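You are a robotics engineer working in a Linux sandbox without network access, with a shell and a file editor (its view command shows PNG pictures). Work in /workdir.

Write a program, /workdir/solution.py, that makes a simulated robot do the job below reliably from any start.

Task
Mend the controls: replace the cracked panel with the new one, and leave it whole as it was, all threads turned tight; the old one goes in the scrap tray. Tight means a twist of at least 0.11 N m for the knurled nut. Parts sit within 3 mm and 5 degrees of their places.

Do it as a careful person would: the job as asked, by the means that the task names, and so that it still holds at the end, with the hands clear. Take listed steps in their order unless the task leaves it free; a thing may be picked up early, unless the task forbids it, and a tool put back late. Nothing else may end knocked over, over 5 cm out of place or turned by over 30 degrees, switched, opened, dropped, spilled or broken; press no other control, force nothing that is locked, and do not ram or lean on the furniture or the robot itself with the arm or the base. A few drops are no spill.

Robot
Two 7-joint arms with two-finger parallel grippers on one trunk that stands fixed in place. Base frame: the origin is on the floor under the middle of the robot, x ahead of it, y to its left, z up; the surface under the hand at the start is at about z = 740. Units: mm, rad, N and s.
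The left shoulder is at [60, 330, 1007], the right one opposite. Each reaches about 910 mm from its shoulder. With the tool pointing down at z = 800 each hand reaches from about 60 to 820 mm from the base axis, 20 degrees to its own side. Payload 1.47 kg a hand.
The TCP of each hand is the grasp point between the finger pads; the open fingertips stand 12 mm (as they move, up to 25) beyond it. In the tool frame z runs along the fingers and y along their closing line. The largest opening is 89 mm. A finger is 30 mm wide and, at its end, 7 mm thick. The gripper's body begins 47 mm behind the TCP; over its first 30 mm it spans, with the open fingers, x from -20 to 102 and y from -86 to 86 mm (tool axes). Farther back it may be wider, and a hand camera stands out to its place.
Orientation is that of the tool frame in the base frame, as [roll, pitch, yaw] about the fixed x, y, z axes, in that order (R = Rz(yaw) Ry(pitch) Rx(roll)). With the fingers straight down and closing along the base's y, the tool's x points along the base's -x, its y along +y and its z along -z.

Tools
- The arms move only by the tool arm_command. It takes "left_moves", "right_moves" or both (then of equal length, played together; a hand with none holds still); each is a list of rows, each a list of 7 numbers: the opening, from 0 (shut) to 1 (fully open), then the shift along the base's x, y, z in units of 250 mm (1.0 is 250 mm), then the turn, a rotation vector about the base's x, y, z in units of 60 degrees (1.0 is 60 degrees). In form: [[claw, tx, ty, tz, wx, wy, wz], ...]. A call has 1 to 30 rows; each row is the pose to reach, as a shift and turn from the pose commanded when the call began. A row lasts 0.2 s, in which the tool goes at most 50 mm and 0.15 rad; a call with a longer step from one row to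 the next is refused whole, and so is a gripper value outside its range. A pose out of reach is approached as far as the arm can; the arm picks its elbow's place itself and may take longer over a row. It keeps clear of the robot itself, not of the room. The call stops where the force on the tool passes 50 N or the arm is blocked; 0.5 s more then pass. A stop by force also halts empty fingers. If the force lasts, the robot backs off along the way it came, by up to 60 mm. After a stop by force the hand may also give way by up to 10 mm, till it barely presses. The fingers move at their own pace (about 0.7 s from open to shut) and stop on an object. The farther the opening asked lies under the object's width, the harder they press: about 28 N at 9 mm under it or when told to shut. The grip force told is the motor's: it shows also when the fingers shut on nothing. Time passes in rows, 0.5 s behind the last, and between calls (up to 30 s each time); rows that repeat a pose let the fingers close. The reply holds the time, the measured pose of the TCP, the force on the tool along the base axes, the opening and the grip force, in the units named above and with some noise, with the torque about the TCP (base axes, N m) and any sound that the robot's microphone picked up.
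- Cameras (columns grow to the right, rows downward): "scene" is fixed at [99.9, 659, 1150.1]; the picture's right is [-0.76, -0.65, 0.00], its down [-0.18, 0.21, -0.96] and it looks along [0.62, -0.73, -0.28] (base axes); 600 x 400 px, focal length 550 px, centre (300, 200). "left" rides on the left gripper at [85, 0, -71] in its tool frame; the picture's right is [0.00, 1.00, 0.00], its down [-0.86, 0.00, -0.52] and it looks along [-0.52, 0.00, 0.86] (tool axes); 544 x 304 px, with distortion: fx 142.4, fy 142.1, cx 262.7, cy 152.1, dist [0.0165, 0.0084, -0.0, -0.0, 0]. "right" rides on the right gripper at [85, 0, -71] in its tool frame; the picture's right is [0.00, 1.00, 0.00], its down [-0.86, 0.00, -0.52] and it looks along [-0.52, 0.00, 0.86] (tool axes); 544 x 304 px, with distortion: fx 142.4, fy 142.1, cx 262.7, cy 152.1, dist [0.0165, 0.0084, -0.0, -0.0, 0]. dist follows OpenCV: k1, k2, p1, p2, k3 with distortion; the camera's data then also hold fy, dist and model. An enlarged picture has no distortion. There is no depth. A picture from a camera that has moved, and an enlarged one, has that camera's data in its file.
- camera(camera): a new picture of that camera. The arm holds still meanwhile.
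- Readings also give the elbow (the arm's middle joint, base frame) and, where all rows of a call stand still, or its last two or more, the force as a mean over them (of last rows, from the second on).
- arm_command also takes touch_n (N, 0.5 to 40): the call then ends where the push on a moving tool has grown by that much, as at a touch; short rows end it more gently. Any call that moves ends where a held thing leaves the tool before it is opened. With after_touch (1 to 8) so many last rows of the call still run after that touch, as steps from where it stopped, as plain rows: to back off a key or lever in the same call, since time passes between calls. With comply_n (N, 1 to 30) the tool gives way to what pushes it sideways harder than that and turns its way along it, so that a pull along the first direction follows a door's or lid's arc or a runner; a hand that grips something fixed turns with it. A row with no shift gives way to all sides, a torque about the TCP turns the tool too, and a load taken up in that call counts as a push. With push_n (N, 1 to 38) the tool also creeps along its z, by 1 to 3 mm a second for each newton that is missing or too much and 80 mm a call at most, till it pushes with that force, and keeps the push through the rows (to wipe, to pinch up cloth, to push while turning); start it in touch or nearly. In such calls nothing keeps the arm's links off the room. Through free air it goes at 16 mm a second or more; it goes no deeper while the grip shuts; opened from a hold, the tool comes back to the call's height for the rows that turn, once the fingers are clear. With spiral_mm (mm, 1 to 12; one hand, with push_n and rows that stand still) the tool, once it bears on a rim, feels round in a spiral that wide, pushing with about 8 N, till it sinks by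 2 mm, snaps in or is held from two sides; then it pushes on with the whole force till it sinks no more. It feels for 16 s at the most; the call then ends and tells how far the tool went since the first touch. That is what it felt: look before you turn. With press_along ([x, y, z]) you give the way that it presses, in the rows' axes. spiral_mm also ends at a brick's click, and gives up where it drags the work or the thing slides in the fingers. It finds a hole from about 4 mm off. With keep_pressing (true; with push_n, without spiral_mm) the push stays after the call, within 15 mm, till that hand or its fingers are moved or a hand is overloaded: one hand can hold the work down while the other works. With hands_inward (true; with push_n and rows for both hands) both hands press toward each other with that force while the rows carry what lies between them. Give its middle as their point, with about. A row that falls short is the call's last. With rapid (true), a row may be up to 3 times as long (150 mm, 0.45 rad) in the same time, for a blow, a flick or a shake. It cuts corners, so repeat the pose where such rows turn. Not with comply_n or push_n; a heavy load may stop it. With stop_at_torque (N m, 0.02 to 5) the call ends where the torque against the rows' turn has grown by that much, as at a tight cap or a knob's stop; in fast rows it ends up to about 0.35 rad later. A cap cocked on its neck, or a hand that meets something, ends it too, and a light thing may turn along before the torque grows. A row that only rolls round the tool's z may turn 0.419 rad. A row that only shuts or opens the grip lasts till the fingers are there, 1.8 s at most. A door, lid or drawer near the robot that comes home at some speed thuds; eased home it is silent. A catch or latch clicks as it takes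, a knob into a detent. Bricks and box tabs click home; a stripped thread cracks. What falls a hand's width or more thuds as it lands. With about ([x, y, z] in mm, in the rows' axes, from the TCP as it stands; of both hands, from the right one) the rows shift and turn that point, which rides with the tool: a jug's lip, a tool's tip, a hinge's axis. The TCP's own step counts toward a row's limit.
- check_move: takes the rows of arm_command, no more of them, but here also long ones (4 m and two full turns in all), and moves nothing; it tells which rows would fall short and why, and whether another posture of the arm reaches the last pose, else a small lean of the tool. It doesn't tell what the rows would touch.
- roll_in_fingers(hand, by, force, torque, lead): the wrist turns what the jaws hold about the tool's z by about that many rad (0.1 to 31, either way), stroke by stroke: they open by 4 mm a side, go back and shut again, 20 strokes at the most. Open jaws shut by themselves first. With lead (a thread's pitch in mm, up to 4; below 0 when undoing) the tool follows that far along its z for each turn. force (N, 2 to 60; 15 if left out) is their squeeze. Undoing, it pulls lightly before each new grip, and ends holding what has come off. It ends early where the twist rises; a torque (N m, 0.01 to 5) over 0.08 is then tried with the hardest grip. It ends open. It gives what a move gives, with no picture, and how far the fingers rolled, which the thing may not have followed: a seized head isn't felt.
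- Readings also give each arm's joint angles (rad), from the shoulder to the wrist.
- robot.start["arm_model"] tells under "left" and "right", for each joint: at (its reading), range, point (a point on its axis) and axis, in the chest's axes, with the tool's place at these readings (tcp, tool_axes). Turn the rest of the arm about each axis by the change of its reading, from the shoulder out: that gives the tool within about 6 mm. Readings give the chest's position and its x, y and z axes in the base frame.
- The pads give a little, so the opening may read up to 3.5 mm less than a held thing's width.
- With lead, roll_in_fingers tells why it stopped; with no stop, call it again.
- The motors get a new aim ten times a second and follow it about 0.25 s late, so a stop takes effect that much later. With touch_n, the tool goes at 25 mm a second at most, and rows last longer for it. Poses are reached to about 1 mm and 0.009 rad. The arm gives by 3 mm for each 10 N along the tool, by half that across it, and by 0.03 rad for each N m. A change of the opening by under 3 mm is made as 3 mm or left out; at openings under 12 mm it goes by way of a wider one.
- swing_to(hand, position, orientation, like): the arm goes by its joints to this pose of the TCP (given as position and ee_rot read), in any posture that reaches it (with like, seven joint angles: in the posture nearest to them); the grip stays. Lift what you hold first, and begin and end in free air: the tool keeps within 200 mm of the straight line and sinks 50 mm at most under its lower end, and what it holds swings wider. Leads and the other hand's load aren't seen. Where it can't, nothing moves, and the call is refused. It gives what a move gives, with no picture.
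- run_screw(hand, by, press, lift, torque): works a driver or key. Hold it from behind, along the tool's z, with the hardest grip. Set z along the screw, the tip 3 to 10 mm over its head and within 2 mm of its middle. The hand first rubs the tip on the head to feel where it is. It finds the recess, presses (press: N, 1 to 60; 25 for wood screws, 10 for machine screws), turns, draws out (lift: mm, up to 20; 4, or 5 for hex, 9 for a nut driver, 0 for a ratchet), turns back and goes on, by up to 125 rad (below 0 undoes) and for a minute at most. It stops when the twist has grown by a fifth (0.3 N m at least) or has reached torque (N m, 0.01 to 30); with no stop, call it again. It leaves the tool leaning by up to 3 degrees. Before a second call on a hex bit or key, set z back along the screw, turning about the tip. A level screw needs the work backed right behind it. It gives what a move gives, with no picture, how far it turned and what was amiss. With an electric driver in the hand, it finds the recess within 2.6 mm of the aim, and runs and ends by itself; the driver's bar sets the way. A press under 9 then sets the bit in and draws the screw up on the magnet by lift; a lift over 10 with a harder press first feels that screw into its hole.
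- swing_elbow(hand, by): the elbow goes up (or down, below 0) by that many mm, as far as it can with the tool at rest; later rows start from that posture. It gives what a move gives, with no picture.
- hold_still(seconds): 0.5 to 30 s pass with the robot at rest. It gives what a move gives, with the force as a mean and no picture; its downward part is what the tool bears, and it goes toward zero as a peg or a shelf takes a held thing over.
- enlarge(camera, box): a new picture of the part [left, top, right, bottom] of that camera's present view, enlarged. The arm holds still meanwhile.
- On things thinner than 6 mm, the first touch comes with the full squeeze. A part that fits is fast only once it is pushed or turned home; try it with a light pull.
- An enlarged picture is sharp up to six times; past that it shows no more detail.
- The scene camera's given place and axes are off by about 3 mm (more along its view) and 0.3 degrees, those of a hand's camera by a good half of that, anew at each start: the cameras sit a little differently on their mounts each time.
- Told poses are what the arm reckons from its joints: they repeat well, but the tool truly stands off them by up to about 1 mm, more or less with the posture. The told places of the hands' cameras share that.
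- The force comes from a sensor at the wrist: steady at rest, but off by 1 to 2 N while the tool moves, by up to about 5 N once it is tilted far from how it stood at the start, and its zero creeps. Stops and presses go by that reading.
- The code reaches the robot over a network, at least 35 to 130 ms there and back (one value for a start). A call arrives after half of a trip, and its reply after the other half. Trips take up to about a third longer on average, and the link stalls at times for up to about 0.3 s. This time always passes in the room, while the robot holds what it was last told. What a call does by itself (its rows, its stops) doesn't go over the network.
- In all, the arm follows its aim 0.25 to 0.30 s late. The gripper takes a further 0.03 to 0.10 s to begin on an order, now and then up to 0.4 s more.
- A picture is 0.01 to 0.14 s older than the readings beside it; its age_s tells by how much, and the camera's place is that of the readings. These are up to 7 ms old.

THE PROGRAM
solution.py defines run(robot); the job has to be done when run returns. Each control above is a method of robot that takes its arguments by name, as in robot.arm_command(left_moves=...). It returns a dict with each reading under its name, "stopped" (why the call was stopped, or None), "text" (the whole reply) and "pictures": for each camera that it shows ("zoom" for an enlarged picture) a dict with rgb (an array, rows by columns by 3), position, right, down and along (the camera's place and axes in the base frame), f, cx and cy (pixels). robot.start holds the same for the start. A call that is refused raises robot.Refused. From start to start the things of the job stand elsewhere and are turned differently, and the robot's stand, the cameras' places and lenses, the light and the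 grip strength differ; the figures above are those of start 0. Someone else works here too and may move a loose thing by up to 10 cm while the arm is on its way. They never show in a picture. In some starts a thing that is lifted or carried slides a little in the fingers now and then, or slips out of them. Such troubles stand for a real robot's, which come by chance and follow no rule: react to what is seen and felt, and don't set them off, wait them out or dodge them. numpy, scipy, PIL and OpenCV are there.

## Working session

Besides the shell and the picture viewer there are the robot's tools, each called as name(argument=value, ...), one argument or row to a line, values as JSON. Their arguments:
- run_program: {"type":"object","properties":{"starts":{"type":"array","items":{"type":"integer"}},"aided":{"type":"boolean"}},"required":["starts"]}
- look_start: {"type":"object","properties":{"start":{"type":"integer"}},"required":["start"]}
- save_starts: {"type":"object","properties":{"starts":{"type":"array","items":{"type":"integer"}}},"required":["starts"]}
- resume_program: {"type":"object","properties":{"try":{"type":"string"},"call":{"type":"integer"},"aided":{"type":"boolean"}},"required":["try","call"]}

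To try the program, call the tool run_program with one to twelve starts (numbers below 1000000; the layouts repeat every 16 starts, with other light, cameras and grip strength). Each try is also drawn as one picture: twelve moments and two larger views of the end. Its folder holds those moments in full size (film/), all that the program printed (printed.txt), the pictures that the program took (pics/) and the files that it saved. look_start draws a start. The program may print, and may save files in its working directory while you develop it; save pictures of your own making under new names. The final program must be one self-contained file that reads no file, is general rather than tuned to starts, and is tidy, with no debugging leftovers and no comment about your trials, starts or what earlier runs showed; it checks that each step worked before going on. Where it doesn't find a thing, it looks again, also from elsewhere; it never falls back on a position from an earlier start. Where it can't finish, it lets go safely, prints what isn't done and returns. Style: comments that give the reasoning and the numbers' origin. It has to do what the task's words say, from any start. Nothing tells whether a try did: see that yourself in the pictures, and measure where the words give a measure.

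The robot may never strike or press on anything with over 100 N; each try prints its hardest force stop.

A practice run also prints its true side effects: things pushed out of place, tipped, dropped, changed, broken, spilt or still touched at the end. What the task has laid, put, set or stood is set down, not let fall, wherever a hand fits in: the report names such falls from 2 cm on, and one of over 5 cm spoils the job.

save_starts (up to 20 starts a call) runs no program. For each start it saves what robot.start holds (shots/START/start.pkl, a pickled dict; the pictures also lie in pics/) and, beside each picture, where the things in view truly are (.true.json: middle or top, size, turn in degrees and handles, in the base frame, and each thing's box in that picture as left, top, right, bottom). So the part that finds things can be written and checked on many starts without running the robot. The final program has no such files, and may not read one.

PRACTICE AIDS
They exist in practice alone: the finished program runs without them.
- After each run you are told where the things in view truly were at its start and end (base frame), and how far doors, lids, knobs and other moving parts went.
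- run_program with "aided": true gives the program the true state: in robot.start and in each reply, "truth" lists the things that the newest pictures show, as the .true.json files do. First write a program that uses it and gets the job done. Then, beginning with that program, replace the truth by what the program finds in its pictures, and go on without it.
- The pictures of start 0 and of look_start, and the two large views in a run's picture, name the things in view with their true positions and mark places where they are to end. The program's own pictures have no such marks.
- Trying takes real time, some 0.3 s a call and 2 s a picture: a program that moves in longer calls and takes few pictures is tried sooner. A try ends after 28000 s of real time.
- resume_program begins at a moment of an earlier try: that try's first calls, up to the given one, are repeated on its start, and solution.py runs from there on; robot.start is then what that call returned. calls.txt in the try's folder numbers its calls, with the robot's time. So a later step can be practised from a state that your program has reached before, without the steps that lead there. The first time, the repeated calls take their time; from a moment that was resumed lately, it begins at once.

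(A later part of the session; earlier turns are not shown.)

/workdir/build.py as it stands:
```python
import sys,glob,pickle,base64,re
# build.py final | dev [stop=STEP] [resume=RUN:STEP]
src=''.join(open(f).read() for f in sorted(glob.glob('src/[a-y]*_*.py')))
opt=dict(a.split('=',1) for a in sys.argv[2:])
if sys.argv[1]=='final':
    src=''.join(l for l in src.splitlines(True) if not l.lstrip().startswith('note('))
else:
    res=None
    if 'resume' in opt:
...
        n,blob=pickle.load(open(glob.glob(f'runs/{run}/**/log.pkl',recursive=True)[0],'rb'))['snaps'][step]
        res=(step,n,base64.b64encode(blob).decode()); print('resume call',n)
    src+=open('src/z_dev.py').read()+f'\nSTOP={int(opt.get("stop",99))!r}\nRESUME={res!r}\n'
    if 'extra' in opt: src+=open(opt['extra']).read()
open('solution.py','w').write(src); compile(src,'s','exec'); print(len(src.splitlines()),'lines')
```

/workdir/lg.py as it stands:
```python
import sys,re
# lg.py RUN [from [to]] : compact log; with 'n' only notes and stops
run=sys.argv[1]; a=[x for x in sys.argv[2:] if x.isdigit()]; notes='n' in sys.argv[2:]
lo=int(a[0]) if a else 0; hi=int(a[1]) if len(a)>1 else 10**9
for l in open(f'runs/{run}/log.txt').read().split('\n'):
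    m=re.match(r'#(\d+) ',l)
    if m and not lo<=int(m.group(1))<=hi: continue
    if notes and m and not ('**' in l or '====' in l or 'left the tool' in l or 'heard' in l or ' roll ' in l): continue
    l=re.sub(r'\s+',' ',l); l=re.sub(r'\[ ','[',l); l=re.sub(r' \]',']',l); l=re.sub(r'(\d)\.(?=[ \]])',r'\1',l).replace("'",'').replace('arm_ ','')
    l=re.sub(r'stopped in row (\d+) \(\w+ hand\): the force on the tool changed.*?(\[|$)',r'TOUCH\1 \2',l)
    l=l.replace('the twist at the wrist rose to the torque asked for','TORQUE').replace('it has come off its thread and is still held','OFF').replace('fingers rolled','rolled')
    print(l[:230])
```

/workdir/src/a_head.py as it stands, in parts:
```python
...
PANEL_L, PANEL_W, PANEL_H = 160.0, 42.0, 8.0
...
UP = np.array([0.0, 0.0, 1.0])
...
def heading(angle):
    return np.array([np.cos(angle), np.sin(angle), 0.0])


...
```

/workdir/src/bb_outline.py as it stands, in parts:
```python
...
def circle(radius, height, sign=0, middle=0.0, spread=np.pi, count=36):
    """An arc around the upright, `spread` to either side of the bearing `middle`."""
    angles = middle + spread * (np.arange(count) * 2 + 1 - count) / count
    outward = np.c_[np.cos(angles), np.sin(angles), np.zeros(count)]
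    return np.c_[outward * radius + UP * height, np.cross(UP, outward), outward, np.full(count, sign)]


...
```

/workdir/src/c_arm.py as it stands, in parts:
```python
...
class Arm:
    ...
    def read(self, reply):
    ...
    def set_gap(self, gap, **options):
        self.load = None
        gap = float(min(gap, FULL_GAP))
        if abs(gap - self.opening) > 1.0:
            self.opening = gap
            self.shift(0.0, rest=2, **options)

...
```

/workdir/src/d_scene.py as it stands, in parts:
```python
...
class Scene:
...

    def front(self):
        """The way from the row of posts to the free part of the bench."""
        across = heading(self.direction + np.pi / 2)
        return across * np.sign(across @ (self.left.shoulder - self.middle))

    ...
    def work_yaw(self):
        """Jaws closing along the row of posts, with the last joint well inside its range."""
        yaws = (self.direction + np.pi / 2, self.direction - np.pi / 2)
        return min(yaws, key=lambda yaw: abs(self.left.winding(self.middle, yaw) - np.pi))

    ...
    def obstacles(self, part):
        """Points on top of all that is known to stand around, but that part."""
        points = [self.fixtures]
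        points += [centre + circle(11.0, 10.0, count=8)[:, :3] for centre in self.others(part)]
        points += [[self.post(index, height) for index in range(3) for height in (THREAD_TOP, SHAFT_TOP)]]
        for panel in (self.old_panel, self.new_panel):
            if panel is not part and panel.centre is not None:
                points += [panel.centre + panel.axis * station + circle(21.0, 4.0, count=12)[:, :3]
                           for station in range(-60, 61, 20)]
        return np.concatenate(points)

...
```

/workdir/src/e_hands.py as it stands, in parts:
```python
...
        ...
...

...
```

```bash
                continue
            holes = np.array([crossing(views, points) for points in zip(*rows)])
            if apart(holes[0], holes[1]) < apart(holes[1], holes[2]):
                holes = holes[::-1]
            axis = unit(holes[2] - holes[0])
            tops = holes - HOLES[:, None] * axis
            note("holes", tops.mean(0), axis, np.ptp(tops, axis=0), dev_off(panel.kind.name, tops.mean(0) - UP * 4))
            if np.ptp(tops, axis=0).max() < 3.5:
                panel.centre, panel.axis = tops.mean(0) - UP * PANEL_H / 2, axis
                return
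        raise Mishap(f"the {panel.kind.name} is not to be seen")

    # ---- Small loose parts
    def stands(self, part):
        """Whether a parked part is where it was left; if so, its centre is now exact."""
        arm, kind = self.left, part.kind
        arm.set_gap(kind.width + 30)
        arm.move(self.overhead(part.centre), self.work_yaw())
        view = arm.look_at([part.centre], 25)
        centre, _, score = match(view, part_outline(kind, part.centre - view.eye), part.centre, level(12))
        note("stands", kind.name, (centre - part.centre)[:2], score, dev_off(kind.name, centre))
        part.parked = score > SURE[kind]
        if part.parked:
            part.centre, part.axis = centre, UP
        return part.parked

    def examine(self, part, guess):
        """Whether the part is there; if so, its centre and axis are now known."""
        kind = part.kind
        views = self.two_views([guess], 35)
        _, _, places = find_loose(views, kind, guess, 17, postures(kind), coarse=True)
        score, axis, places = find_loose(views, kind, crossing(views, places), 1.5, postures(kind, 72))
        centre = crossing(views, places)
        note("examine", kind.name, guess, centre, axis, score, dev_off(kind.name, centre))
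        if score < SURE[kind] or min(np.linalg.norm(centre - other) for other in self.others(part)) < 9:
            return False
        part.centre, part.axis = centre, axis
        return True

    def search(self, part):
        """Look for a part that has fallen or was moved, in ever wider rings around its
        last place, and then once more from the opposite side."""
        for winding in (OUTWARD, OUTWARD + np.pi):
            ruled_out = self.others(part)
            for tile in (at(part.centre + offset, self.bench) for offset in grid(96, 3)):
                # The leaflet stands behind the guitar, and the trunk at the origin.
                if (self.middle - tile) @ self.front() > 130 or tile[0] < 220:
                    continue
                self.hover(tile, 170, winding)
                corners = [tile + [x, y, z] for x in (-48, 48) for y in (-48, 48) for z in (8, BODY_H + 12)]
                view = self.left.look_at(corners, 14)
                found = sightings(view, part.kind, tile, self.bench)
                note("tile", part.kind.name, tile[:2], [(round(s, 2), p.round()) for s, p in found[:3]], len(found), tile=tile)
                for score, guess in found:
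                    if score > 0.7 * SURE[part.kind] and all(view.miss(guess, other) > 8 for other in ruled_out):
                        if self.examine(part, guess):
                            return
                        ruled_out.append(guess)
        raise Unfinished(f"the {part.kind.name} is not to be found")


SURE = {KNOB: 0.4, TIP: 0.4, NUT: 0.28}
E
cat > src/e_hands.py <<'E'


# ---- Taking things up and setting them down -----------------------------------
class Hands(Scene):
    def retire(self, arm):
        """Wait at the arm's own side, out of the other's way and pictures."""
        place = np.array([300.0, 480.0 * arm.sign, 1050.0])
        if apart(arm.position, place) > 20:
            arm.move(at(arm.position, max(arm.position[2], self.bench + 200)), within=10)
            arm.move(place, arm.yaw_for(place, 1.6), within=10)

    def rise(self, arm):
        if arm.position[2] < self.overhead(arm.position)[2] - 5:
            arm.move(self.overhead(arm.position))

    def release(self, arm):
        """Open by enough to leave whatever lies between the jaws, and go straight up."""
        if arm.position[2] < self.overhead(arm.position)[2] - 5:
            arm.set_gap(arm.gap + 12)
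            self.rise(arm)

    def clear_hands(self):
        """From any state to empty hands in free air, with the right one out of the way."""
        for arm in (self.right, self.left):
            if arm.load is None:
                self.release(arm)
            elif arm.load.kind.width == PANEL_W:
                self.lay_aside(arm)
            else:
                self.park(arm.load)
        self.retire(self.right)

    def take(self, arm, part, place, yaw, lean=0.0, lift=18, **options):
        """Come down around a thing, shut the jaws and draw it slowly upward."""
        part.parked = False
        arm.move(self.overhead(place), yaw, lean if abs(lean) < 0.3 else 0.0, within=1.5)
        arm.set_gap(part.kind.width + 13.5)
        arm.move(self.overhead(place), yaw, lean, within=1.5)
        if arm.feel_down(place[2] + 8, 5.0, 5.0) or arm.feel_down(place[2] + 1, 4.0, 2.0):
            raise Mishap(f"the fingers met something on their way to the {part.kind.name}")
        arm.move(place, within=0.5)
        arm.grasp(part, **options)
        arm.shift(lift, 2.0, **options)

    def set_down(self, arm, place, yaw, lean=0.0, force=2.0):
        """Carry the load to where the TCP is due at `place`, and let go once it bears."""
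        self.rise(arm)
        arm.move(self.overhead(place), yaw, lean)
        # It may have slid in the fingers, so the touch can come early or late.
        if arm.feel_down(place[2] + 12, 6.0, 5.0) or not arm.feel_down(place[2] - 8, force):
            raise Mishap(f"the {arm.load.kind.name} does not come to rest where it should")
        note("set down", arm.load.kind.name, arm.position - place)
        self.release(arm)

    # ---- Small parts
    def park(self, part):
        """Stand the held part on the bench in front of its post."""
        yaw, grip = self.work_yaw(), UP * part.kind.grip
        spot = self.free_spot(part, self.post(part.post) + 135 * self.front(), 52, lambda spot: [(spot + grip, yaw)])
        self.set_down(self.left, spot + grip, yaw)
        part.centre = at(part.centre, self.bench + part.kind.height / 2)
        if not self.stands(part):
            raise Mishap(f"the {part.kind.name} does not stand where it was put")

    def pick(self, part):
        """Take a loose part from above as it lies, with the hand where there is most room."""
        arm, kind = self.left, part.kind
        if abs(part.axis[2]) > 0.5:
            height = kind.grip - kind.height / 2
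            yaws = self.work_yaw() + np.radians(np.arange(-180, 180, 15))
        else:
            height = NUT.grip - kind.width / 2
            yaws = bearing(part.axis) + np.array([0.0, np.pi])
        obstacles = self.obstacles(part)
        # Next to a wall, the part goes between the pads' edges instead of their middles.
        poses = [(part.centre + UP * height + heading(yaw) * offset, yaw) for offset in (0, 9, -9) for yaw in yaws]
        poses = [pose for pose in poses if arm.spare_reach(*pose) > 0]
        if not poses:
            raise Unfinished(f"the {kind.name} lies out of reach")
        place, yaw = min(poses, key=lambda pose: 5 * self.crowding(obstacles, kind.width + 13.5, *pose)
                         + apart(pose[0], part.centre) / 2 + abs(wrap(pose[1] - self.work_yaw())))
        self.take(arm, part, place, yaw)
        return place - part.centre

    def turn_over(self, part):
        """Bring a fallen part one step nearer to standing.

        The hand takes it leaning 58 degrees toward its top and lets it go leaning 32
        the other way, as far as the camera clears the bench.  That needs room and a
        top that points sideways, so the part is first laid down that way.
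        """
        arm, kind = self.left, part.kind
        side = self.direction + np.pi * (np.sin(self.direction) < 0)
        taking, leaving = np.radians(58), np.radians(-32)
        lying = abs(part.axis[2]) < 0.5
        height = kind.width / 2 if lying else kind.height / 2

        def pose(spot, yaw, lean):
            """A pad's corner is 1 mm over the bench, and the part's centre 2.5 mm inside its end."""
            tips = 1.0 + PAD_HALF_WIDTH * np.sin(abs(lean))
            along = (height - 1.0 - PAD_HALF_WIDTH * np.sin(taking) - 2.5 * np.cos(taking)) / np.sin(taking)
            axes = tool_axes(yaw, lean)
            return at(spot - along * axes[:, 0] + 2.5 * axes[:, 2], self.bench + tips) - 25.4 * axes[:, 2], yaw, lean

        spot = self.free_spot(part, self.middle + 170 * self.front(), 60,
                              lambda spot: [pose(spot, side, lean) for lean in (taking, leaving)])
        yaw = bearing(part.axis) if lying else side
        if kind is NUT and np.cos(yaw - side) < 0:
            yaw += np.pi
        if apart(part.centre, spot) > 30 or abs(wrap(yaw - side)) > 0.4:
            offset = self.pick(part)
            turn = side - yaw if lying else 0.0
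            self.set_down(arm, spot + UP * height + Rotation.from_rotvec(UP * turn).apply(offset), arm.yaw + turn)
        else:
            centre = part.centre
            self.take(arm, part, *pose(centre, yaw, taking))
            self.set_down(arm, *pose(centre, yaw, leaving))
            arm.move(self.overhead(centre), yaw)
            part.centre = centre

    def fetch(self, part):
        """Take up a loose part, wherever and however it has come to lie."""
        # A knob on its head needs three calls of turn_over; the rest is for parts that roll.
        for _ in range(8):
            if not (part.parked and self.stands(part)):
                self.search(part)
            if part.axis[2] > 0.5:
                self.pick(part)
                return
            self.turn_over(part)
        raise Mishap(f"the {part.kind.name} does not stay upright")

    # ---- Panels
    @staticmethod
    def panel_pose(centre, axis, grip):
        """TCP, yaw and lean for holding a panel there, with the pads' lowest corner
        1 mm over its underside.  A grip is (station, lean, end toward the camera)."""
        station, lean, end = grip
        yaw = bearing(axis * end)
        clear = 1.0 + PAD_HALF_WIDTH * (np.sin(abs(lean)) + abs(axis[2]))
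        tips = centre + axis * station + UP * (clear - PANEL_H / 2)
        return tips - tool_axes(yaw, lean)[:, 2] * tip_length(PANEL_W), yaw, lean

    def plan_grip(self, arm, places):
        """The least awkward grip with which the arm reaches a panel at all these places."""
        grips = [(station, np.radians(lean), end) for station in (0, 15, -15, 30, -30, 40, -40)
                 for lean in (0, 5, -5, 10, -10, 15, -15) for end in (1, -1)]
        for grip in sorted(grips, key=lambda grip: abs(grip[0]) / 4 + abs(np.degrees(grip[1]))):
            poses = [self.panel_pose(centre + UP * lift, axis, grip) for centre, axis in places for lift in (0, 80)]
            if min(arm.spare_reach(*pose) for pose in poses) > 0:
                return grip
        return None

    def take_panel(self, arm, panel, goals):
        """Lift a panel with a grip that serves at one of the goals, each a centre and an
        axis, and return both.  One that the arm cannot take is first brought nearer."""
        if arm is self.right:
            self.retire(self.left)
        for goal in goals:
            grip = self.plan_grip(arm, [(panel.centre, panel.axis), goal])
            note("grip", grip)
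            if grip:
                # Giving way sideways keeps the guitar from being dragged by its posts.
                self.take(arm, panel, *self.panel_pose(panel.centre, panel.axis, grip), lift=34, comply_n=2)
                self.rise(arm)
                return grip, goal
        for helper in (self.left, self.right):
            grip = self.plan_grip(helper, [(panel.centre, panel.axis)])
            if grip:
                self.retire(self.right if helper is self.left else self.left)
                self.take(helper, panel, *self.panel_pose(panel.centre, panel.axis, grip), lift=34, comply_n=2)
                raise Mishap(f"the {panel.kind.name} must first be laid within reach")
        raise Unfinished(f"the {panel.kind.name} lies out of reach")

    def lay_aside(self, arm):
        """Lay the held panel flat on the bench where both hands reach it."""
        panel = arm.load
        near = self.middle + 180 * self.front() - 180 * heading(self.direction)
        spot = self.free_spot(panel, near, PANEL_L / 2 + 20, lambda spot: [])
        yaw = arm.yaw_for(spot, np.clip(arm.winding(arm.position, arm.yaw), OUTWARD, 2 * np.pi - OUTWARD))
        panel.axis = heading(yaw)
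        self.lower_panel(arm, *self.panel_pose(spot + UP * PANEL_H / 2, panel.axis, (0, arm.lean, 1)))

    def lower_panel(self, arm, place, yaw, lean):
        # A panel that hangs askew swings level in the pads under about 3 N.
        self.set_down(arm, place, yaw, lean, force=5.0)
E
cat > src/f_job.py <<'E'


# ---- The steps of the job -----------------------------------------------------
class Job(Hands):
    def prepare(self):
        self.survey()
        self.feel_bench()
        self.calibrate()

    def feel_bench(self):
        """All heights are reckoned from the bench, and pictures alone don't give that."""
        arm, yaw = self.left, self.work_yaw()
        spot = self.free_spot(None, self.middle + 135 * self.front(), 52, lambda spot: [(spot + UP * 25, yaw)])
        arm.set_gap(30)
        arm.move(self.overhead(spot), yaw)
        length = tip_length(arm.gap)
        if arm.feel_down(spot[2] + length + 12, 6.0, 5.0) or not arm.feel_down(spot[2] + length - 12, 2.0):
            raise Mishap("the bench is not felt where it should be")
        change = arm.position[2] - length - self.bench
        self.bench += change
        self.middle, self.fixtures = self.middle + UP * change, self.fixtures + UP * change
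        self.rise(arm)

    # ---- Taking apart
    def remove(self, part):
        """Take a cap or nut off its post and park it."""
        if part.fitted and part.kind is NUT:
            self.undo(part)
        elif part.fitted:
            self.locate_posts(part.post)
            self.take(self.left, part, self.post(part.post, THREAD_TOP + part.kind.grip), self.work_yaw())
        elif not part.parked:
            self.fetch(part)
        self.clear_hands()

    def roll_nut(self, nut, height, by, **options):
        """One spell of rolling a nut that stands that high over the panel.

        The hand creeps upward as it rolls, till the pads ride off the nut.  So spells
        are short, and each begins with the fingertips up to 2 mm below the nut's foot.
        """
        arm = self.left
        tips = max(height - 2.0, 1.0)
        # Going down, the hand follows the thread only as far as the panel leaves room.
        lead = -PITCH if by < 0 else float(np.clip((tips - 1.0) * 2 * np.pi / by, 0.01, PITCH))
        arm.set_gap(NUT.width + 9)
        place = self.post(nut.post, PANEL_H + tips + tip_length(NUT.width))
        if arm.position[2] > place[2] + 10:
            arm.move(self.overhead(place), within=1.5)
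            if arm.feel_down(place[2] + 1, 4.0, 3.0):
                raise Mishap("the fingers met something on their way to the nut")
        arm.move(place, within=0.6)
        rolled = arm.roll(by, lead=lead, **options)
        if "nothing" in arm.stopped:
            raise Mishap("the jaws lost the nut")
        return rolled

    def undo(self, nut):
        arm = self.left
        height = self.nut_height(nut)
        # The thread is 8 mm long, which is five spells of a turn and a half.
        for _ in range(8):
            rolled = self.roll_nut(nut, height, -3 * np.pi, force=25, torque=0.5)
            if "still held" in arm.stopped:
                arm.grasp(nut)
                arm.shift(18, 2.0)
                return
            height = min(height + abs(rolled) * PITCH / (2 * np.pi), THREAD_TOP - PANEL_H)
        raise Mishap("the nut does not come off")

    def scrapped(self):
        """Whether the cracked panel is seen to lie on the tray's floor."""
        panel, (floor, _) = self.old_panel, self.tray
        self.locate_panel(panel)
        return apart(panel.centre, floor) < 30 and panel.centre[2] < floor[2] + PANEL_H

    def scrap_old_panel(self):
        arm, panel = self.right, self.old_panel
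        self.locate_tray()
        if panel.fitted:
            self.locate_posts(1)
            panel.centre, panel.axis = self.middle + UP * PANEL_H / 2, heading(self.direction)
        elif self.scrapped():
            return
        floor, direction = self.tray
        ways = sorted((heading(direction), -heading(direction)), key=lambda way: -way[0])
        grip, goal = self.take_panel(arm, panel, [(floor + UP * PANEL_H / 2, way) for way in ways])
        self.lower_panel(arm, *self.panel_pose(*goal, grip))
        self.retire(arm)
        if not self.scrapped():
            raise Mishap("the cracked panel does not lie in the tray")

    # ---- Putting together
    def fit_new_panel(self):
        arm, panel = self.left, self.new_panel
        self.locate_posts(1)
        self.locate_panel(panel)
        grip, goal = self.take_panel(arm, panel, [(self.middle + UP * PANEL_H / 2, heading(self.direction))])
        seat, yaw, lean = self.panel_pose(*goal, grip)
        arm.move(self.overhead(seat), yaw, lean, within=1.0)

        # The holes leave 0.6 mm around the threads: see how the panel sits in the hand.
        top = self.middle + UP * PANEL_H + arm.position - seat
        along = self.direction + wrap(arm.yaw - yaw)
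        view = arm.look_at([top + heading(along) * station for station in (-60, 60)], 25)
        holes = np.concatenate([placed(circle(HOLE_R, 0.0, -1, count=28), heading(along) * hole) for hole in HOLES])
        found, turned, score = match(view, holes, top, level(6), UP * 0.05)
        note("holes in hand", found - top, turned, score)
        # A level panel scores over 0.55; one that has swung in the pads far less.
        if score < 0.42:
            raise Mishap("the new panel has shifted in the fingers")
        turn = wrap(self.direction - along - turned)
        seat = self.middle + UP * PANEL_H + Rotation.from_rotvec(UP * turn).apply(arm.position - found)
        arm.move(seat + UP * (SHAFT_TOP + 4), arm.yaw + turn, lean, within=0.4)
        if not arm.feel_down(seat[2] + 12, 3.0):
            arm.feel_down(seat[2] - 5, 3.0)
        note("panel on", arm.position - seat, arm.force, arm.stopped)
        for _ in range(2):
            # It may catch on the shafts' ends and again on the threads' shoulders.
            if arm.position[2] > seat[2] + 2:
                arm.press(8, spiral_mm=3, press_along=[0, 0, -1])
                note("panel spiral", arm.position - seat, arm.force, arm.stopped)
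        if arm.position[2] > seat[2] + 2:
            raise Mishap("the new panel does not go over the posts")
        self.release(arm)
        panel.fitted, panel.centre, panel.axis = True, self.middle + UP * PANEL_H / 2, heading(self.direction)

    def put_on_post(self, part, force, push, slack):
        """Lower a part over its shaft, till its foot is within `slack` of the thread's top."""
        arm, kind = self.left, part.kind
        self.fetch(part)
        self.rise(arm)
        self.locate_posts(part.post)

        # The jaws centre it one way; the picture tells where it sits along the pads.
        centre = part.centre
        view = arm.look_at([centre], 25)
        slides = [arm.axes[:, 0] * 8, arm.axes[:, 1] * 0.5]
        found, _, score = match(view, part_outline(kind, centre - view.eye), centre, slides)
        offset = (found - centre) @ arm.axes[:, 0]
        note("held", kind.name, offset, score)
        if score < 0.8 * SURE[kind] or abs(offset) > 2.5:
            raise Mishap(f"the {kind.name} has shifted in the fingers")
        seat = self.post(part.post, THREAD_TOP + kind.grip) - offset * arm.axes[:, 0]
        arm.move(seat + UP * (SHAFT_TOP - THREAD_TOP + 3), within=0.4)
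        arm.feel_down(seat[2] - 3, force)
        note("on", kind.name, arm.position - seat, arm.force, arm.stopped)
        if arm.position[2] > seat[2] + slack:
            arm.press(push, spiral_mm=3)
            note("spiral", kind.name, arm.position - seat, arm.force, arm.stopped)
        if arm.position[2] > seat[2] + slack:
            raise Mishap(f"the {kind.name} does not go over its shaft")
        part.fitted = True

    def fit_nut(self, nut):
        if nut.fitted:
            height = self.nut_height(nut)
        else:
            self.put_on_post(nut, 2.5, 6, 4.0)
            height = THREAD_TOP - PANEL_H
        # 0.16 N m is well over the 0.11 asked for and just under what the pads hold;
        # where they slip first and the twist never gets there, a little less will do.
        stops = 0
        for torque in [0.16] * 8 + [0.145] * 2 + [0.13] * 2:
            rolled = self.roll_nut(nut, height, 3 * np.pi if height > 0.5 else 3, force=20, torque=torque)
            height = max(height - rolled * PITCH / (2 * np.pi), 0.0)
            # A stop counts once a fresh grip gets no farther.
            stops = stops + 1 if "rose to the torque" in self.left.stopped else 0
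            if stops > 1 and rolled < 1.5:
                break
        self.release(self.left)
        if self.nut_height(nut) > 1.5:
            self.undo(nut)
            raise Mishap("the nut did not run down its thread")
        if not stops:
            raise Mishap("the nut does not get tight")

    def fit_cap(self, cap):
        arm, kind = self.left, cap.kind
        if cap.fitted:
            self.locate_posts(cap.post)
        else:
            self.put_on_post(cap, 4.0, 12, 8.0)
            # Caps click home at about 15 N.
            arm.press(20, comply_n=2)
            note("pushed", arm.force)
            self.release(arm)

        # The pads can slide under that push, so the shut fingertips feel whether the
        # top is at its height, and press it if not; the catch lies 4 mm higher.
        top = self.post(cap.post, THREAD_TOP + kind.height + tip_length(0))
        arm.set_gap(0)
        for _ in range(3):
            arm.move(top + UP * 14, self.work_yaw(), within=0.8)
            if not arm.feel_down(top[2] - 4, 3.0):
                cap.fitted = False
                raise Mishap(f"the {kind.name} is not on its shaft")
            note("cap top", arm.position - top, arm.force)
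            if arm.position[2] < top[2] + 1.0:
                self.rise(arm)
                return
            arm.press(28, comply_n=2)
        raise Mishap(f"the {kind.name} does not go home")

    def finish(self):
        """With the caps back on, the posts' outline is that of the whole controls."""
        self.left.set_gap(FULL_GAP)
        self.locate_posts(1)
        self.retire(self.left)

    def steps(self):
        def each(text, action, parts):
            return [(text.format(f"{part.kind.name} at post {part.post + 1}"), partial(action, part)) for part in parts]

        return [("find the controls", self.prepare),
                *each("pull off the {}", self.remove, self.caps),
                *each("undo the {}", self.remove, self.nuts),
                ("lay the cracked panel in the scrap tray", self.scrap_old_panel),
                ("put on the new panel", self.fit_new_panel),
                *each("turn the {} tight", self.fit_nut, self.nuts),
                *each("press on the {}", self.fit_cap, self.caps),
                ("look the work over", self.finish)]

    def persist(self, step):
        for _ in range(6):
            try:
                self.clear_hands()
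                step()
                return
            except Mishap as mishap:
                print(f"Once more, as {mishap}.")
        raise Unfinished("six tries of one step have failed")

    def give_up(self):
        """Set down what is held, if that can still be done, and take the hands away."""
        for action in (self.clear_hands, self.clear_hands, partial(self.release, self.left),
                       partial(self.retire, self.left)):
            try:
                action()
            except (Mishap, Unfinished, self.left.robot.Refused) as trouble:
                print(f"While letting go: {trouble}.")


def run(robot):
    job = Job(robot)
    steps = job.steps()
    for number, (_, step) in enumerate(steps):
        try:
            job.persist(step)
        except (Unfinished, robot.Refused) as trouble:
            job.give_up()
            print(f"Stopped, as {trouble}. Not done: " + "; ".join(text for text, _ in steps[number:]) + ".")
            return
    print("The new panel is on, its nuts are tight, the caps are home and the old panel is in the tray.")
E
python - <<'E'
s=open('/workdir/src/z_dev.py').read()
a=s.index('def cheat(job'); 
s=s[:a]+'''def dev_off(name, point):
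    T = things(name.split()[-1] if "panel" not in name else name)
    if not T: return "notruth"
    t = min(T, key=lambda t: np.linalg.norm(np.array(t["centre"]) - point))
    return f"off{(point - np.array(t['centre'])).round(1)} tilt{t['tilt']} yaw{t['yaw']:.0f}"
def snapshot(job):
    keep = lambda o: {k: v for k, v in o.__dict__.items() if k not in ("robot", "left", "right")}
    return pickle.dumps(plain((keep(job), keep(job.left), keep(job.right))))
KINDS = {k.name: k for k in (KNOB, TIP, NUT, OLD_PANEL, NEW_PANEL)}
def plain(o):
    if isinstance(o, Kind): return ("__kind", o.name)
    if isinstance(o, Part): return ("__part", plain(o.__dict__))
    if isinstance(o, dict): return {plain(k): plain(v) for k, v in o.items()}
    if type(o) in (list, tuple): return type(o)(plain(x) for x in o)
    return o
def rich(o):
    if type(o) is tuple and len(o) == 2 and isinstance(o[0], str) and o[0] == "__kind": return KINDS[o[1]]
    if type(o) is tuple and len(o) == 2 and isinstance(o[0], str) and o[0] == "__part":
        v = Part.__new__(Part); v.__dict__.update(rich(o[1])); return v
    if isinstance(o, dict): return {rich(k): rich(v) for k, v in o.items()}
    if type(o) in (list, tuple): return type(o)(rich(x) for x in o)
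    return o
_print = print
def print(*a):
    note("SAY", *a)
def run(robot):
    spy = Spy(robot); snaps = {}; number = -1
    try:
        if RESUME:
            first, DEV["n"], blob = RESUME
            job = Job.__new__(Job); job.left, job.right = Arm.__new__(Arm), Arm.__new__(Arm)
            for o, d in zip((job, job.left, job.right), rich(pickle.loads(base64.b64decode(blob)))): o.__dict__.update(d)
            job.left.robot = job.right.robot = spy
        else:
            first, job = 0, Job(spy)
        DEV["job"] = job
        for number, (name, step) in enumerate(job.steps()):
            if number < first: continue
            TXT.append(f"#{DEV['n']} ==== {number} {name}"); snaps[number] = (DEV["n"], snapshot(job))
            if number == STOP: break
            job.persist(step)
            open("log.txt", "w").write("\\n".join(TXT))
        _print("DEV done", number, DEV["n"], sum("SAY" in l for l in TXT), "mishaps")
    except Exception as e:
        TXT.append(traceback.format_exc()); _print("DEV FAIL", number, DEV["n"], repr(e)[:200])
        try:
            spy.camera(camera="left"); spy.camera(camera="scene")
        except Exception: pass
    open("log.txt", "w").write("\\n".join(TXT))
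    pickle.dump(dict(log=plain(LOG), snaps=snaps), open("log.pkl", "wb"))
'''
open('/workdir/src/z_dev.py','w').write(s)
b=open('/workdir/build.py').read()
b=b.replace("run,step=opt['resume'].split(':')","run,step=opt['resume'].split(':'); step=int(step)").replace('''STOP={opt.get("stop")!r}''','''STOP={int(opt.get("stop",99))!r}''')
open('/workdir/build.py','w').write(b)
E
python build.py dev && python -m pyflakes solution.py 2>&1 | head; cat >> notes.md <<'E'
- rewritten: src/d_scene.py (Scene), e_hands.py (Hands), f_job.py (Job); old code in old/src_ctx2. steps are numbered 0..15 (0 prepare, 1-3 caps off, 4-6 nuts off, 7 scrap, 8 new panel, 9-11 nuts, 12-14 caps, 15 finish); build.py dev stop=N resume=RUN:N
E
```

```text
1391 lines
python3.13: No module named pyflakes
```

```bash
cd /workdir && python - <<'E'
import re
def sub(f,a,b):
    s=open(f).read(); assert a in s,(f,a); open(f,'w').write(s.replace(a,b))
sub('src/d_scene.py','''        for panel in (self.old_panel, self.new_panel):
            if panel is not part and panel.centre is not None:
                points += [panel.centre + panel.axis * station + circle(21.0, 4.0, count=12)[:, :3]
                           for station in range(-60, 61, 20)]
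''','''        panels = [self.seat()] + [(panel.centre, panel.axis) for panel in (self.old_panel, self.new_panel)
                                  if panel is not part and panel.centre is not None]
        points += [centre + axis * station + circle(PANEL_W / 2, PANEL_H / 2, count=12)[:, :3]
                   for centre, axis in panels for station in range(-60, 61, 20)]
''')
sub('src/d_scene.py','''    def front(self):''','''    def seat(self):
        """Centre and axis of a panel that is in its place."""
        return self.middle + UP * PANEL_H / 2, heading(self.direction)

    def front(self):''')
sub('src/d_scene.py','panel.centre, panel.axis = self.middle + UP * PANEL_H / 2, heading(self.direction)','panel.centre, panel.axis = self.seat()')
sub('src/d_scene.py','''        arm.set_gap(kind.width + 30)
''','')
sub('src/f_job.py','panel.centre, panel.axis = self.middle + UP * PANEL_H / 2, heading(self.direction)','panel.centre, panel.axis = self.seat()')
sub('src/f_job.py','[(self.middle + UP * PANEL_H / 2, heading(self.direction))]','[self.seat()]')
sub('src/f_job.py','panel.fitted, panel.centre, panel.axis = True, self.middle + UP * PANEL_H / 2, heading(self.direction)','panel.fitted, (panel.centre, panel.axis) = True, self.seat()')
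sub('src/e_hands.py','''lambda spot: [pose(spot, side, lean) for lean in (taking, leaving)])''','''lambda spot: [pose(spot, side, taking), pose(spot, side, leaving),
                                            (spot + UP * kind.grip, side + np.pi)])''')
sub('src/e_hands.py','turn = side - yaw if lying else 0.0','turn = side - yaw if lying else self.work_yaw() - arm.yaw')
E
python build.py dev
```

```text
1395 lines
```

run_program(
  starts=[1,2,5,13],
  aided=true,
)

```text
start 1: the program ran to its end; ended at 1840 s after 424 calls; force stops 0; side effects: none; picture: runs/018_start1/film.png
truly, at the start (base frame, mm): new panel middle [590.0, -62.0, 754.0], turned -1.0 degrees; knurled nut middle [571.0, 150.0, 791.0], turned -90.0 degrees; switch tip middle [571.0, 150.0, 806.0], turned -90.0 degrees; knurled nut middle [578.0, 101.0, 791.0], turned -90.0 degrees; black knob middle [578.0, 101.0, 805.0], turned -90.0 degrees; knurled nut middle [587.0, 42.0, 791.0], turned -90.0 degrees; black knob middle [587.0, 42.0, 805.0], turned -90.0 degrees; cracked panel middle [579.0, 95.0, 784.0], turned -82.0 degrees; scrap tray top [643.0, -185.0, 744.0], turned -90.0 degrees; panel rest middle [590.0, -62.0, 745.0], turned -1.0 degrees; guitar body middle [672.0, 181.0, 774.0], turned -90.0 degrees; scrap tray middle [643.0, -185.0, 752.0], turned -90.0 degrees
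truly, at the end (base frame, mm): new panel middle [577.0, 95.0, 784.0], turned -82.0 degrees; knurled nut middle [569.0, 150.0, 791.0], turned -120.0 degrees; switch tip middle [569.0, 150.0, 806.0], turned -92.0 degrees; knurled nut middle [576.0, 100.0, 791.0], turned -120.0 degrees; black knob middle [576.0, 100.0, 805.0], turned -102.0 degrees; knurled nut middle [584.0, 41.0, 791.0], turned -121.0 degrees; black knob middle [584.0, 41.0, 805.0], turned -93.0 degrees; cracked panel middle [646.0, -186.0, 748.0], turned -180.0 degrees; scrap tray top [643.0, -185.0, 744.0], turned -90.0 degrees; gold pole piece middle [569.0, 502.0, 759.0], turned -90.0 degrees; silver pole piece middle [569.0, 538.0, 759.0], turned -90.0 degrees; gold pole piece middle [605.0, 502.0, 759.0], turned -90.0 degrees; silver pole piece middle [605.0, 538.0, 759.0], turned -90.0 degrees; pole holder middle [623.0, 520.0, 747.0], turned 0.0 degrees; gold pole piece middle [641.0, 502.0, 759.0], turned -90.0 degrees
DEV done 15 424 0 mishaps

start 2: the program ran to its end; ended at 1874 s after 440 calls; force stops 0; side effects: none; picture: runs/018_start2/film.png
truly, at the start (base frame, mm): new panel middle [542.0, -113.0, 754.0], turned -4.0 degrees; knurled nut middle [521.0, 101.0, 791.0], turned -90.0 degrees; switch tip middle [521.0, 101.0, 806.0], turned -90.0 degrees; knurled nut middle [528.0, 51.0, 791.0], turned -90.0 degrees; black knob middle [528.0, 51.0, 805.0], turned -90.0 degrees; knurled nut middle [537.0, -8.0, 791.0], turned -90.0 degrees; black knob middle [537.0, -8.0, 805.0], turned -90.0 degrees; cracked panel middle [529.0, 45.0, 784.0], turned -82.0 degrees; scrap tray top [593.0, -235.0, 744.0], turned -90.0 degrees; panel rest middle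 [542.0, -113.0, 745.0], turned -4.0 degrees; scrap tray middle [593.0, -235.0, 752.0], turned -90.0 degrees; guitar body middle [622.0, 132.0, 774.0], turned -90.0 degrees
truly, at the end (base frame, mm): new panel middle [525.0, 51.0, 784.0], turned -82.0 degrees; knurled nut middle [518.0, 107.0, 791.0], turned -121.0 degrees; switch tip middle [518.0, 107.0, 806.0], turned -103.0 degrees; knurled nut middle [524.0, 57.0, 791.0], turned -119.0 degrees; black knob middle [524.0, 57.0, 805.0], turned -104.0 degrees; knurled nut middle [532.0, -3.0, 791.0], turned -119.0 degrees; black knob middle [532.0, -3.0, 805.0], turned -104.0 degrees; cracked panel middle [597.0, -235.0, 748.0], turned 180.0 degrees; scrap tray top [593.0, -235.0, 744.0], turned -90.0 degrees; silver pole piece middle [519.0, 488.0, 759.0], turned -90.0 degrees; gold pole piece middle [519.0, 452.0, 759.0], turned -90.0 degrees; silver pole piece middle [555.0, 488.0, 759.0], turned -90.0 degrees; gold pole piece middle [555.0, 452.0, 759.0], turned -90.0 degrees; pole holder middle [573.0, 470.0, 747.0], turned 0.0 degrees; silver pole piece middle [591.0, 488.0, 759.0], turned -90.0 degrees; gold pole piece middle [591.0, 452.0, 759.0], turned -90.0 degrees
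DEV done 15 440 0 mishaps

start 5: the program ran to its end; ended at 239 s after 113 calls; force stops 0; side effects: none; picture: runs/018_start5/film.png
truly, at the start (base frame, mm): new panel middle [720.0, -21.0, 754.0], turned -11.0 degrees; knurled nut middle [621.0, 201.0, 791.0], turned -90.0 degrees; switch tip middle [621.0, 201.0, 806.0], turned -90.0 degrees; knurled nut middle [628.0, 151.0, 791.0], turned -90.0 degrees; black knob middle [628.0, 151.0, 805.0], turned -90.0 degrees; knurled nut middle [636.0, 92.0, 791.0], turned -90.0 degrees; black knob middle [636.0, 92.0, 805.0], turned -90.0 degrees; cracked panel middle [629.0, 145.0, 784.0], turned -82.0 degrees; scrap tray top [693.0, -135.0, 744.0], turned -90.0 degrees; scrap tray middle [693.0, -135.0, 752.0], turned -90.0 degrees; guitar body middle [722.0, 232.0, 774.0], turned -90.0 degrees
truly, at the end (base frame, mm): new panel middle [720.0, -21.0, 754.0], turned -11.0 degrees; knurled nut middle [621.0, 201.0, 791.0], turned -90.0 degrees; switch tip middle [621.0, 201.0, 806.0], turned -90.0 degrees; knurled nut middle [628.0, 151.0, 791.0], turned -90.0 degrees; black knob middle [628.0, 151.0, 805.0], turned -90.0 degrees; knurled nut middle [636.0, 92.0, 791.0], turned -90.0 degrees; black knob middle [501.0, 75.0, 749.0], turned 179.0 degrees; cracked panel middle [629.0, 145.0, 784.0], turned -82.0 degrees; scrap tray top [693.0, -135.0, 744.0], turned -90.0 degrees; guitar body middle [722.0, 232.0, 774.0], turned -90.0 degrees; scrap tray middle [693.0, -135.0, 752.0], turned -90.0 degrees
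DEV FAIL 1 111 Unfinished('six tries of one step have failed')

start 13: the program ran to its end; ended at 1077 s after 283 calls; force stops 0; side effects: none; picture: runs/018_start13/film.png
truly, at the start (base frame, mm): new panel middle [692.0, -24.0, 754.0], turned -11.0 degrees; knurled nut middle [621.0, 201.0, 791.0], turned -90.0 degrees; switch tip middle [621.0, 201.0, 806.0], turned -90.0 degrees; knurled nut middle [628.0, 151.0, 791.0], turned -90.0 degrees; black knob middle [628.0, 151.0, 805.0], turned -90.0 degrees; knurled nut middle [636.0, 92.0, 791.0], turned -90.0 degrees; black knob middle [636.0, 92.0, 805.0], turned -90.0 degrees; cracked panel middle [629.0, 145.0, 784.0], turned -82.0 degrees; scrap tray top [693.0, -135.0, 744.0], turned -90.0 degrees; scrap tray middle [693.0, -135.0, 752.0], turned -90.0 degrees; panel rest middle [692.0, -24.0, 745.0], turned -11.0 degrees; guitar body middle [722.0, 232.0, 774.0], turned -90.0 degrees
truly, at the end (base frame, mm): new panel middle [692.0, -24.0, 754.0], turned -11.0 degrees; knurled nut middle [527.0, 237.0, 743.0], turned -104.0 degrees; switch tip middle [477.0, 197.0, 750.0], turned -91.0 degrees; knurled nut middle [442.0, 101.0, 743.0], turned -104.0 degrees; black knob middle [496.0, 137.0, 749.0], turned -90.0 degrees; knurled nut middle [546.0, 27.0, 743.0], turned -105.0 degrees; black knob middle [501.0, 72.0, 749.0], turned -91.0 degrees; cracked panel middle [696.0, -135.0, 748.0], turned 179.0 degrees; scrap tray top [693.0, -135.0, 744.0], turned -90.0 degrees; panel rest middle [692.0, -24.0, 745.0], turned -11.0 degrees; scrap tray middle [693.0, -135.0, 752.0], turned -90.0 degrees; guitar body middle [722.0, 233.0, 774.0], turned -90.0 degrees; control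 panel leaflet middle [979.0, 158.0, 873.0], turned -89.0 degrees
DEV FAIL 8 281 Unfinished('six tries of one step have failed')
```

```bash
cd /workdir; python lg.py 018_start5 n | head -24 | cut -c1-200; python lg.py 018_start5 28 42 | cut -c1-170; echo; python lg.py 018_start13 165 215 n | cut -c1-200
```

```text
#0 ==== 0 find the controls
#24 ** calibrated [-0.51 0.29 -3.85 -0 -0 -0] 12 10.76 739.78
#24 ==== 1 pull off the knob at post 1
#27 ** posts [-0.19 -0.16] -0.001 0.759
#34 66.8 l 9 [0 0 18] p=[636.8 92.6 842.8] yaw=-171.7 t=[0 -2] f=[0.1 0.4 -0.2] gap=22.8 [heard: pop]
#37 73.8 l 16 [-0 -0 -76.82] {touch_n: 6.0} p=[501.5 75.4 812.3] yaw=-171.7 t=[4 1] f=[-0.5 0.4 -0.8] gap=0.0 stopped in row 10 (left hand): the held thing left the tool; the commanded pose is now the
#37 ** SAY Once more, as the knob slipped out of the fingers.
#43 ** tile knob [501.57 75.42] [[0.630 [511 62 748]] [0.380 [492 64 792]] [0.230 [500 61 792]]] 9
#47 ** examine knob [511.49 61.77 747.78] [511.39 61.69 748.48] [-0 -0 -1] 0.603 off[0.4 0.7 -0.5] tilt180 yaw-180
#57 ** SAY Once more, as the knob does not come to rest where it should.
#61 ** set down knob [-0.06 -0.13 0.52]
#64 ** stands knob [-1.59 0.56] 0.296 off[-0.9 0.4 -0.2] tilt180 yaw180
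#64 ** SAY Once more, as the knob does not stand where it was put.
#68 ** tile knob [501.65 74.84] [[0.620 [502 76 748]] [0.620 [502 76 748]] [0.620 [502 76 748]]] 9
#72 ** examine knob [501.65 75.75 747.78] [501.68 75.57 748.54] [-0 -0 -1] 0.604 off[0.7 0.6 -0.5] tilt180 yaw180
#78 ** SAY Once more, as the jaws did not get the knob.
#84 ** tile knob [501.68 75.57] [[0.120 [534 100 792]]] 1
#86 ** tile knob [405.68 75.57] [] 0
#88 ** tile knob [501.68 -20.43] [[0.640 [526 -18 748]] [0.640 [526 -18 748]] [0.600 [526 -18 748]]] 8
#92 ** examine knob [526.26 -17.81 747.78] [525.62 -17.96 749.03] [-0 -0 -1] 0.619 off[0.6 1 0] tilt180 yaw179
#104 ** SAY Once more, as the knob does not come to rest where it should.
#108 ** set down knob [-0.36 0.07 0.12]
#111 ** stands knob [-1.64 0.14] 0.288 off[-1.3 0.2 -0.2] tilt180 yaw179
#111 ** SAY Once more, as the knob does not stand where it was put.
#28 56.6 l 4 [-1.07 -0.38 -8.32] p=[636.1 92.5 856.1] yaw=-171.7 t=[-2 3] f=[-0.1 0.3 -0.4] gap=88.7 
#29 58.2 l 3 [0 0 0] p=[636.1 92.5 856.1] yaw=-171.7 t=[-2 3] f=[-0.2 0.2 0.1] gap=36.4 
#30 59.9 l 5 [-0 -0 -24.32] {touch_n: 5.0} p=[636.2 92.7 831.5] yaw=-171.7 t=[-2 3] f=[-0.1 0 -0.4] gap=36.4 
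#31 61.3 l 4 [-0 -0 -6.72] {touch_n: 4.0} p=[636.5 92.3 825.2] yaw=-171.7 t=[-2 3] f=[-0.2 0 0] gap=36.4 
#32 62.7 l 4 [0.13 0.06 -0.78] p=[636.3 92.3 824] yaw=-171.7 t=[-2 3] f=[0 -0.1 0.1] gap=36.4 
#33 64.4 l 3 [0 0 0] p=[636.5 92 824.4] yaw=-171.7 t=[-1 -4] f=[0.1 -0.2 -0.3] gap=22.8 
#34 66.8 l 9 [0 0 18] p=[636.8 92.6 842.8] yaw=-171.7 t=[0 -2] f=[0.1 0.4 -0.2] gap=22.8 [heard: pop]
#35 68.3 l 4 [0 0 13.98] p=[636.5 92.1 856.5] yaw=-171.7 t=[-2 -2] f=[0 0.4 -0.5] gap=22.8 
#36 71.5 l 13 [-134.84 -17.07 0.28] p=[501.9 75.5 856.6] yaw=-171.7 t=[-2 -2] f=[0 0.2 -0.3] gap=22.8 
#37 73.8 l 16 [-0 -0 -76.82] {touch_n: 6.0} p=[501.5 75.4 812.3] yaw=-171.7 t=[4 1] f=[-0.5 0.4 -0.8] gap=0.0 stopped in row 10 (left hand): the held thing left the tool;
#37 ** SAY Once more, as the knob slipped out of the fingers.
#38 75.3 l 3 [0 0 0] p=[501.5 75.3 812.3] yaw=-171.7 t=[4 1] f=[0.2 0.1 -0.1] gap=12.1 
#39 76.9 l 5 [0 0 44.48] p=[501.4 75.4 856.6] yaw=-171.7 t=[6 1] f=[0.3 0.1 -0.4] gap=12.1 
#40 78.7 l 3 [0 0 0] p=[501.4 75.4 856.5] yaw=-171.7 t=[4 1] f=[0 -0.1 -0.5] gap=88.4 
#41 84.3 l 25 [0.16 0.02 48.84] p=[501.3 75 905.1] yaw=22.2 t=[4 0] f=[0.2 0.1 -0.4] gap=88.4 
#42 86.0 l 5 [0.27 0.42 4.68] p=[502.4 75.9 910.3] yaw=7.5 t=[-5 -1] f=[0 -0.1 -0.4] gap=88.4 
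Traceback (most recent call last):
 File "solution.py", line 1383, in run
 job.persist(step)
 ~~~~~~~~~~~^^^^^^
 File "solution.py", line 1284, in persist
 raise Unfinished("six tries of one step have failed")
<run_path>.Unfinished: six tries of one step have failed


#174 ** set down cracked panel [0.71 0.87 1.25]
#180 ** bar cracked panel [[686.29 -134.37 768.08] 180.00 10.00]
#184 ** holes [694.02 -134.93 752.3] [1 -0.01 0.01] [0.52 0.05 0.03] off[-2 0.1 0.3] tilt0 yaw179
#184 ==== 8 put on the new panel
#187 ** posts [0.24 0.17] 0.002 0.544
#190 ** bar new panel [[685.89 -24.05 768.08] 169.16 3.11]
#194 ** holes [691.24 -24.71 755.76] [-0.98 0.2 -0.01] [0.82 0.16 0.19] off[-0.8 -0.7 -2.2] tilt0 yaw-11
#194 ** grip [30 0.000 1]
#201 ** SAY Once more, as the left hand does not get to [662 -19 857].
#203 ** posts [0.05 -0.08] 0.001 0.529
#206 ** bar new panel [[687.44 -25.69 768.08] 169.26 4.70]
#210 ** holes [690.73 -24.45 757.21] [-0.98 0.19 -0.01] [0.18 0.06 0.36] off[-1.3 -0.4 -0.8] tilt0 yaw-11
#210 ** grip [30 0.000 1]
Traceback (most recent call last):
 File "solution.py", line 1383, in run
 job.persist(step)
 ~~~~~~~~~~~^^^^^^
 File "solution.py", line 1284, in persist
 raise Unfinished("six tries of one step have failed")
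<run_path>.Unfinished: six tries of one step have failed
```

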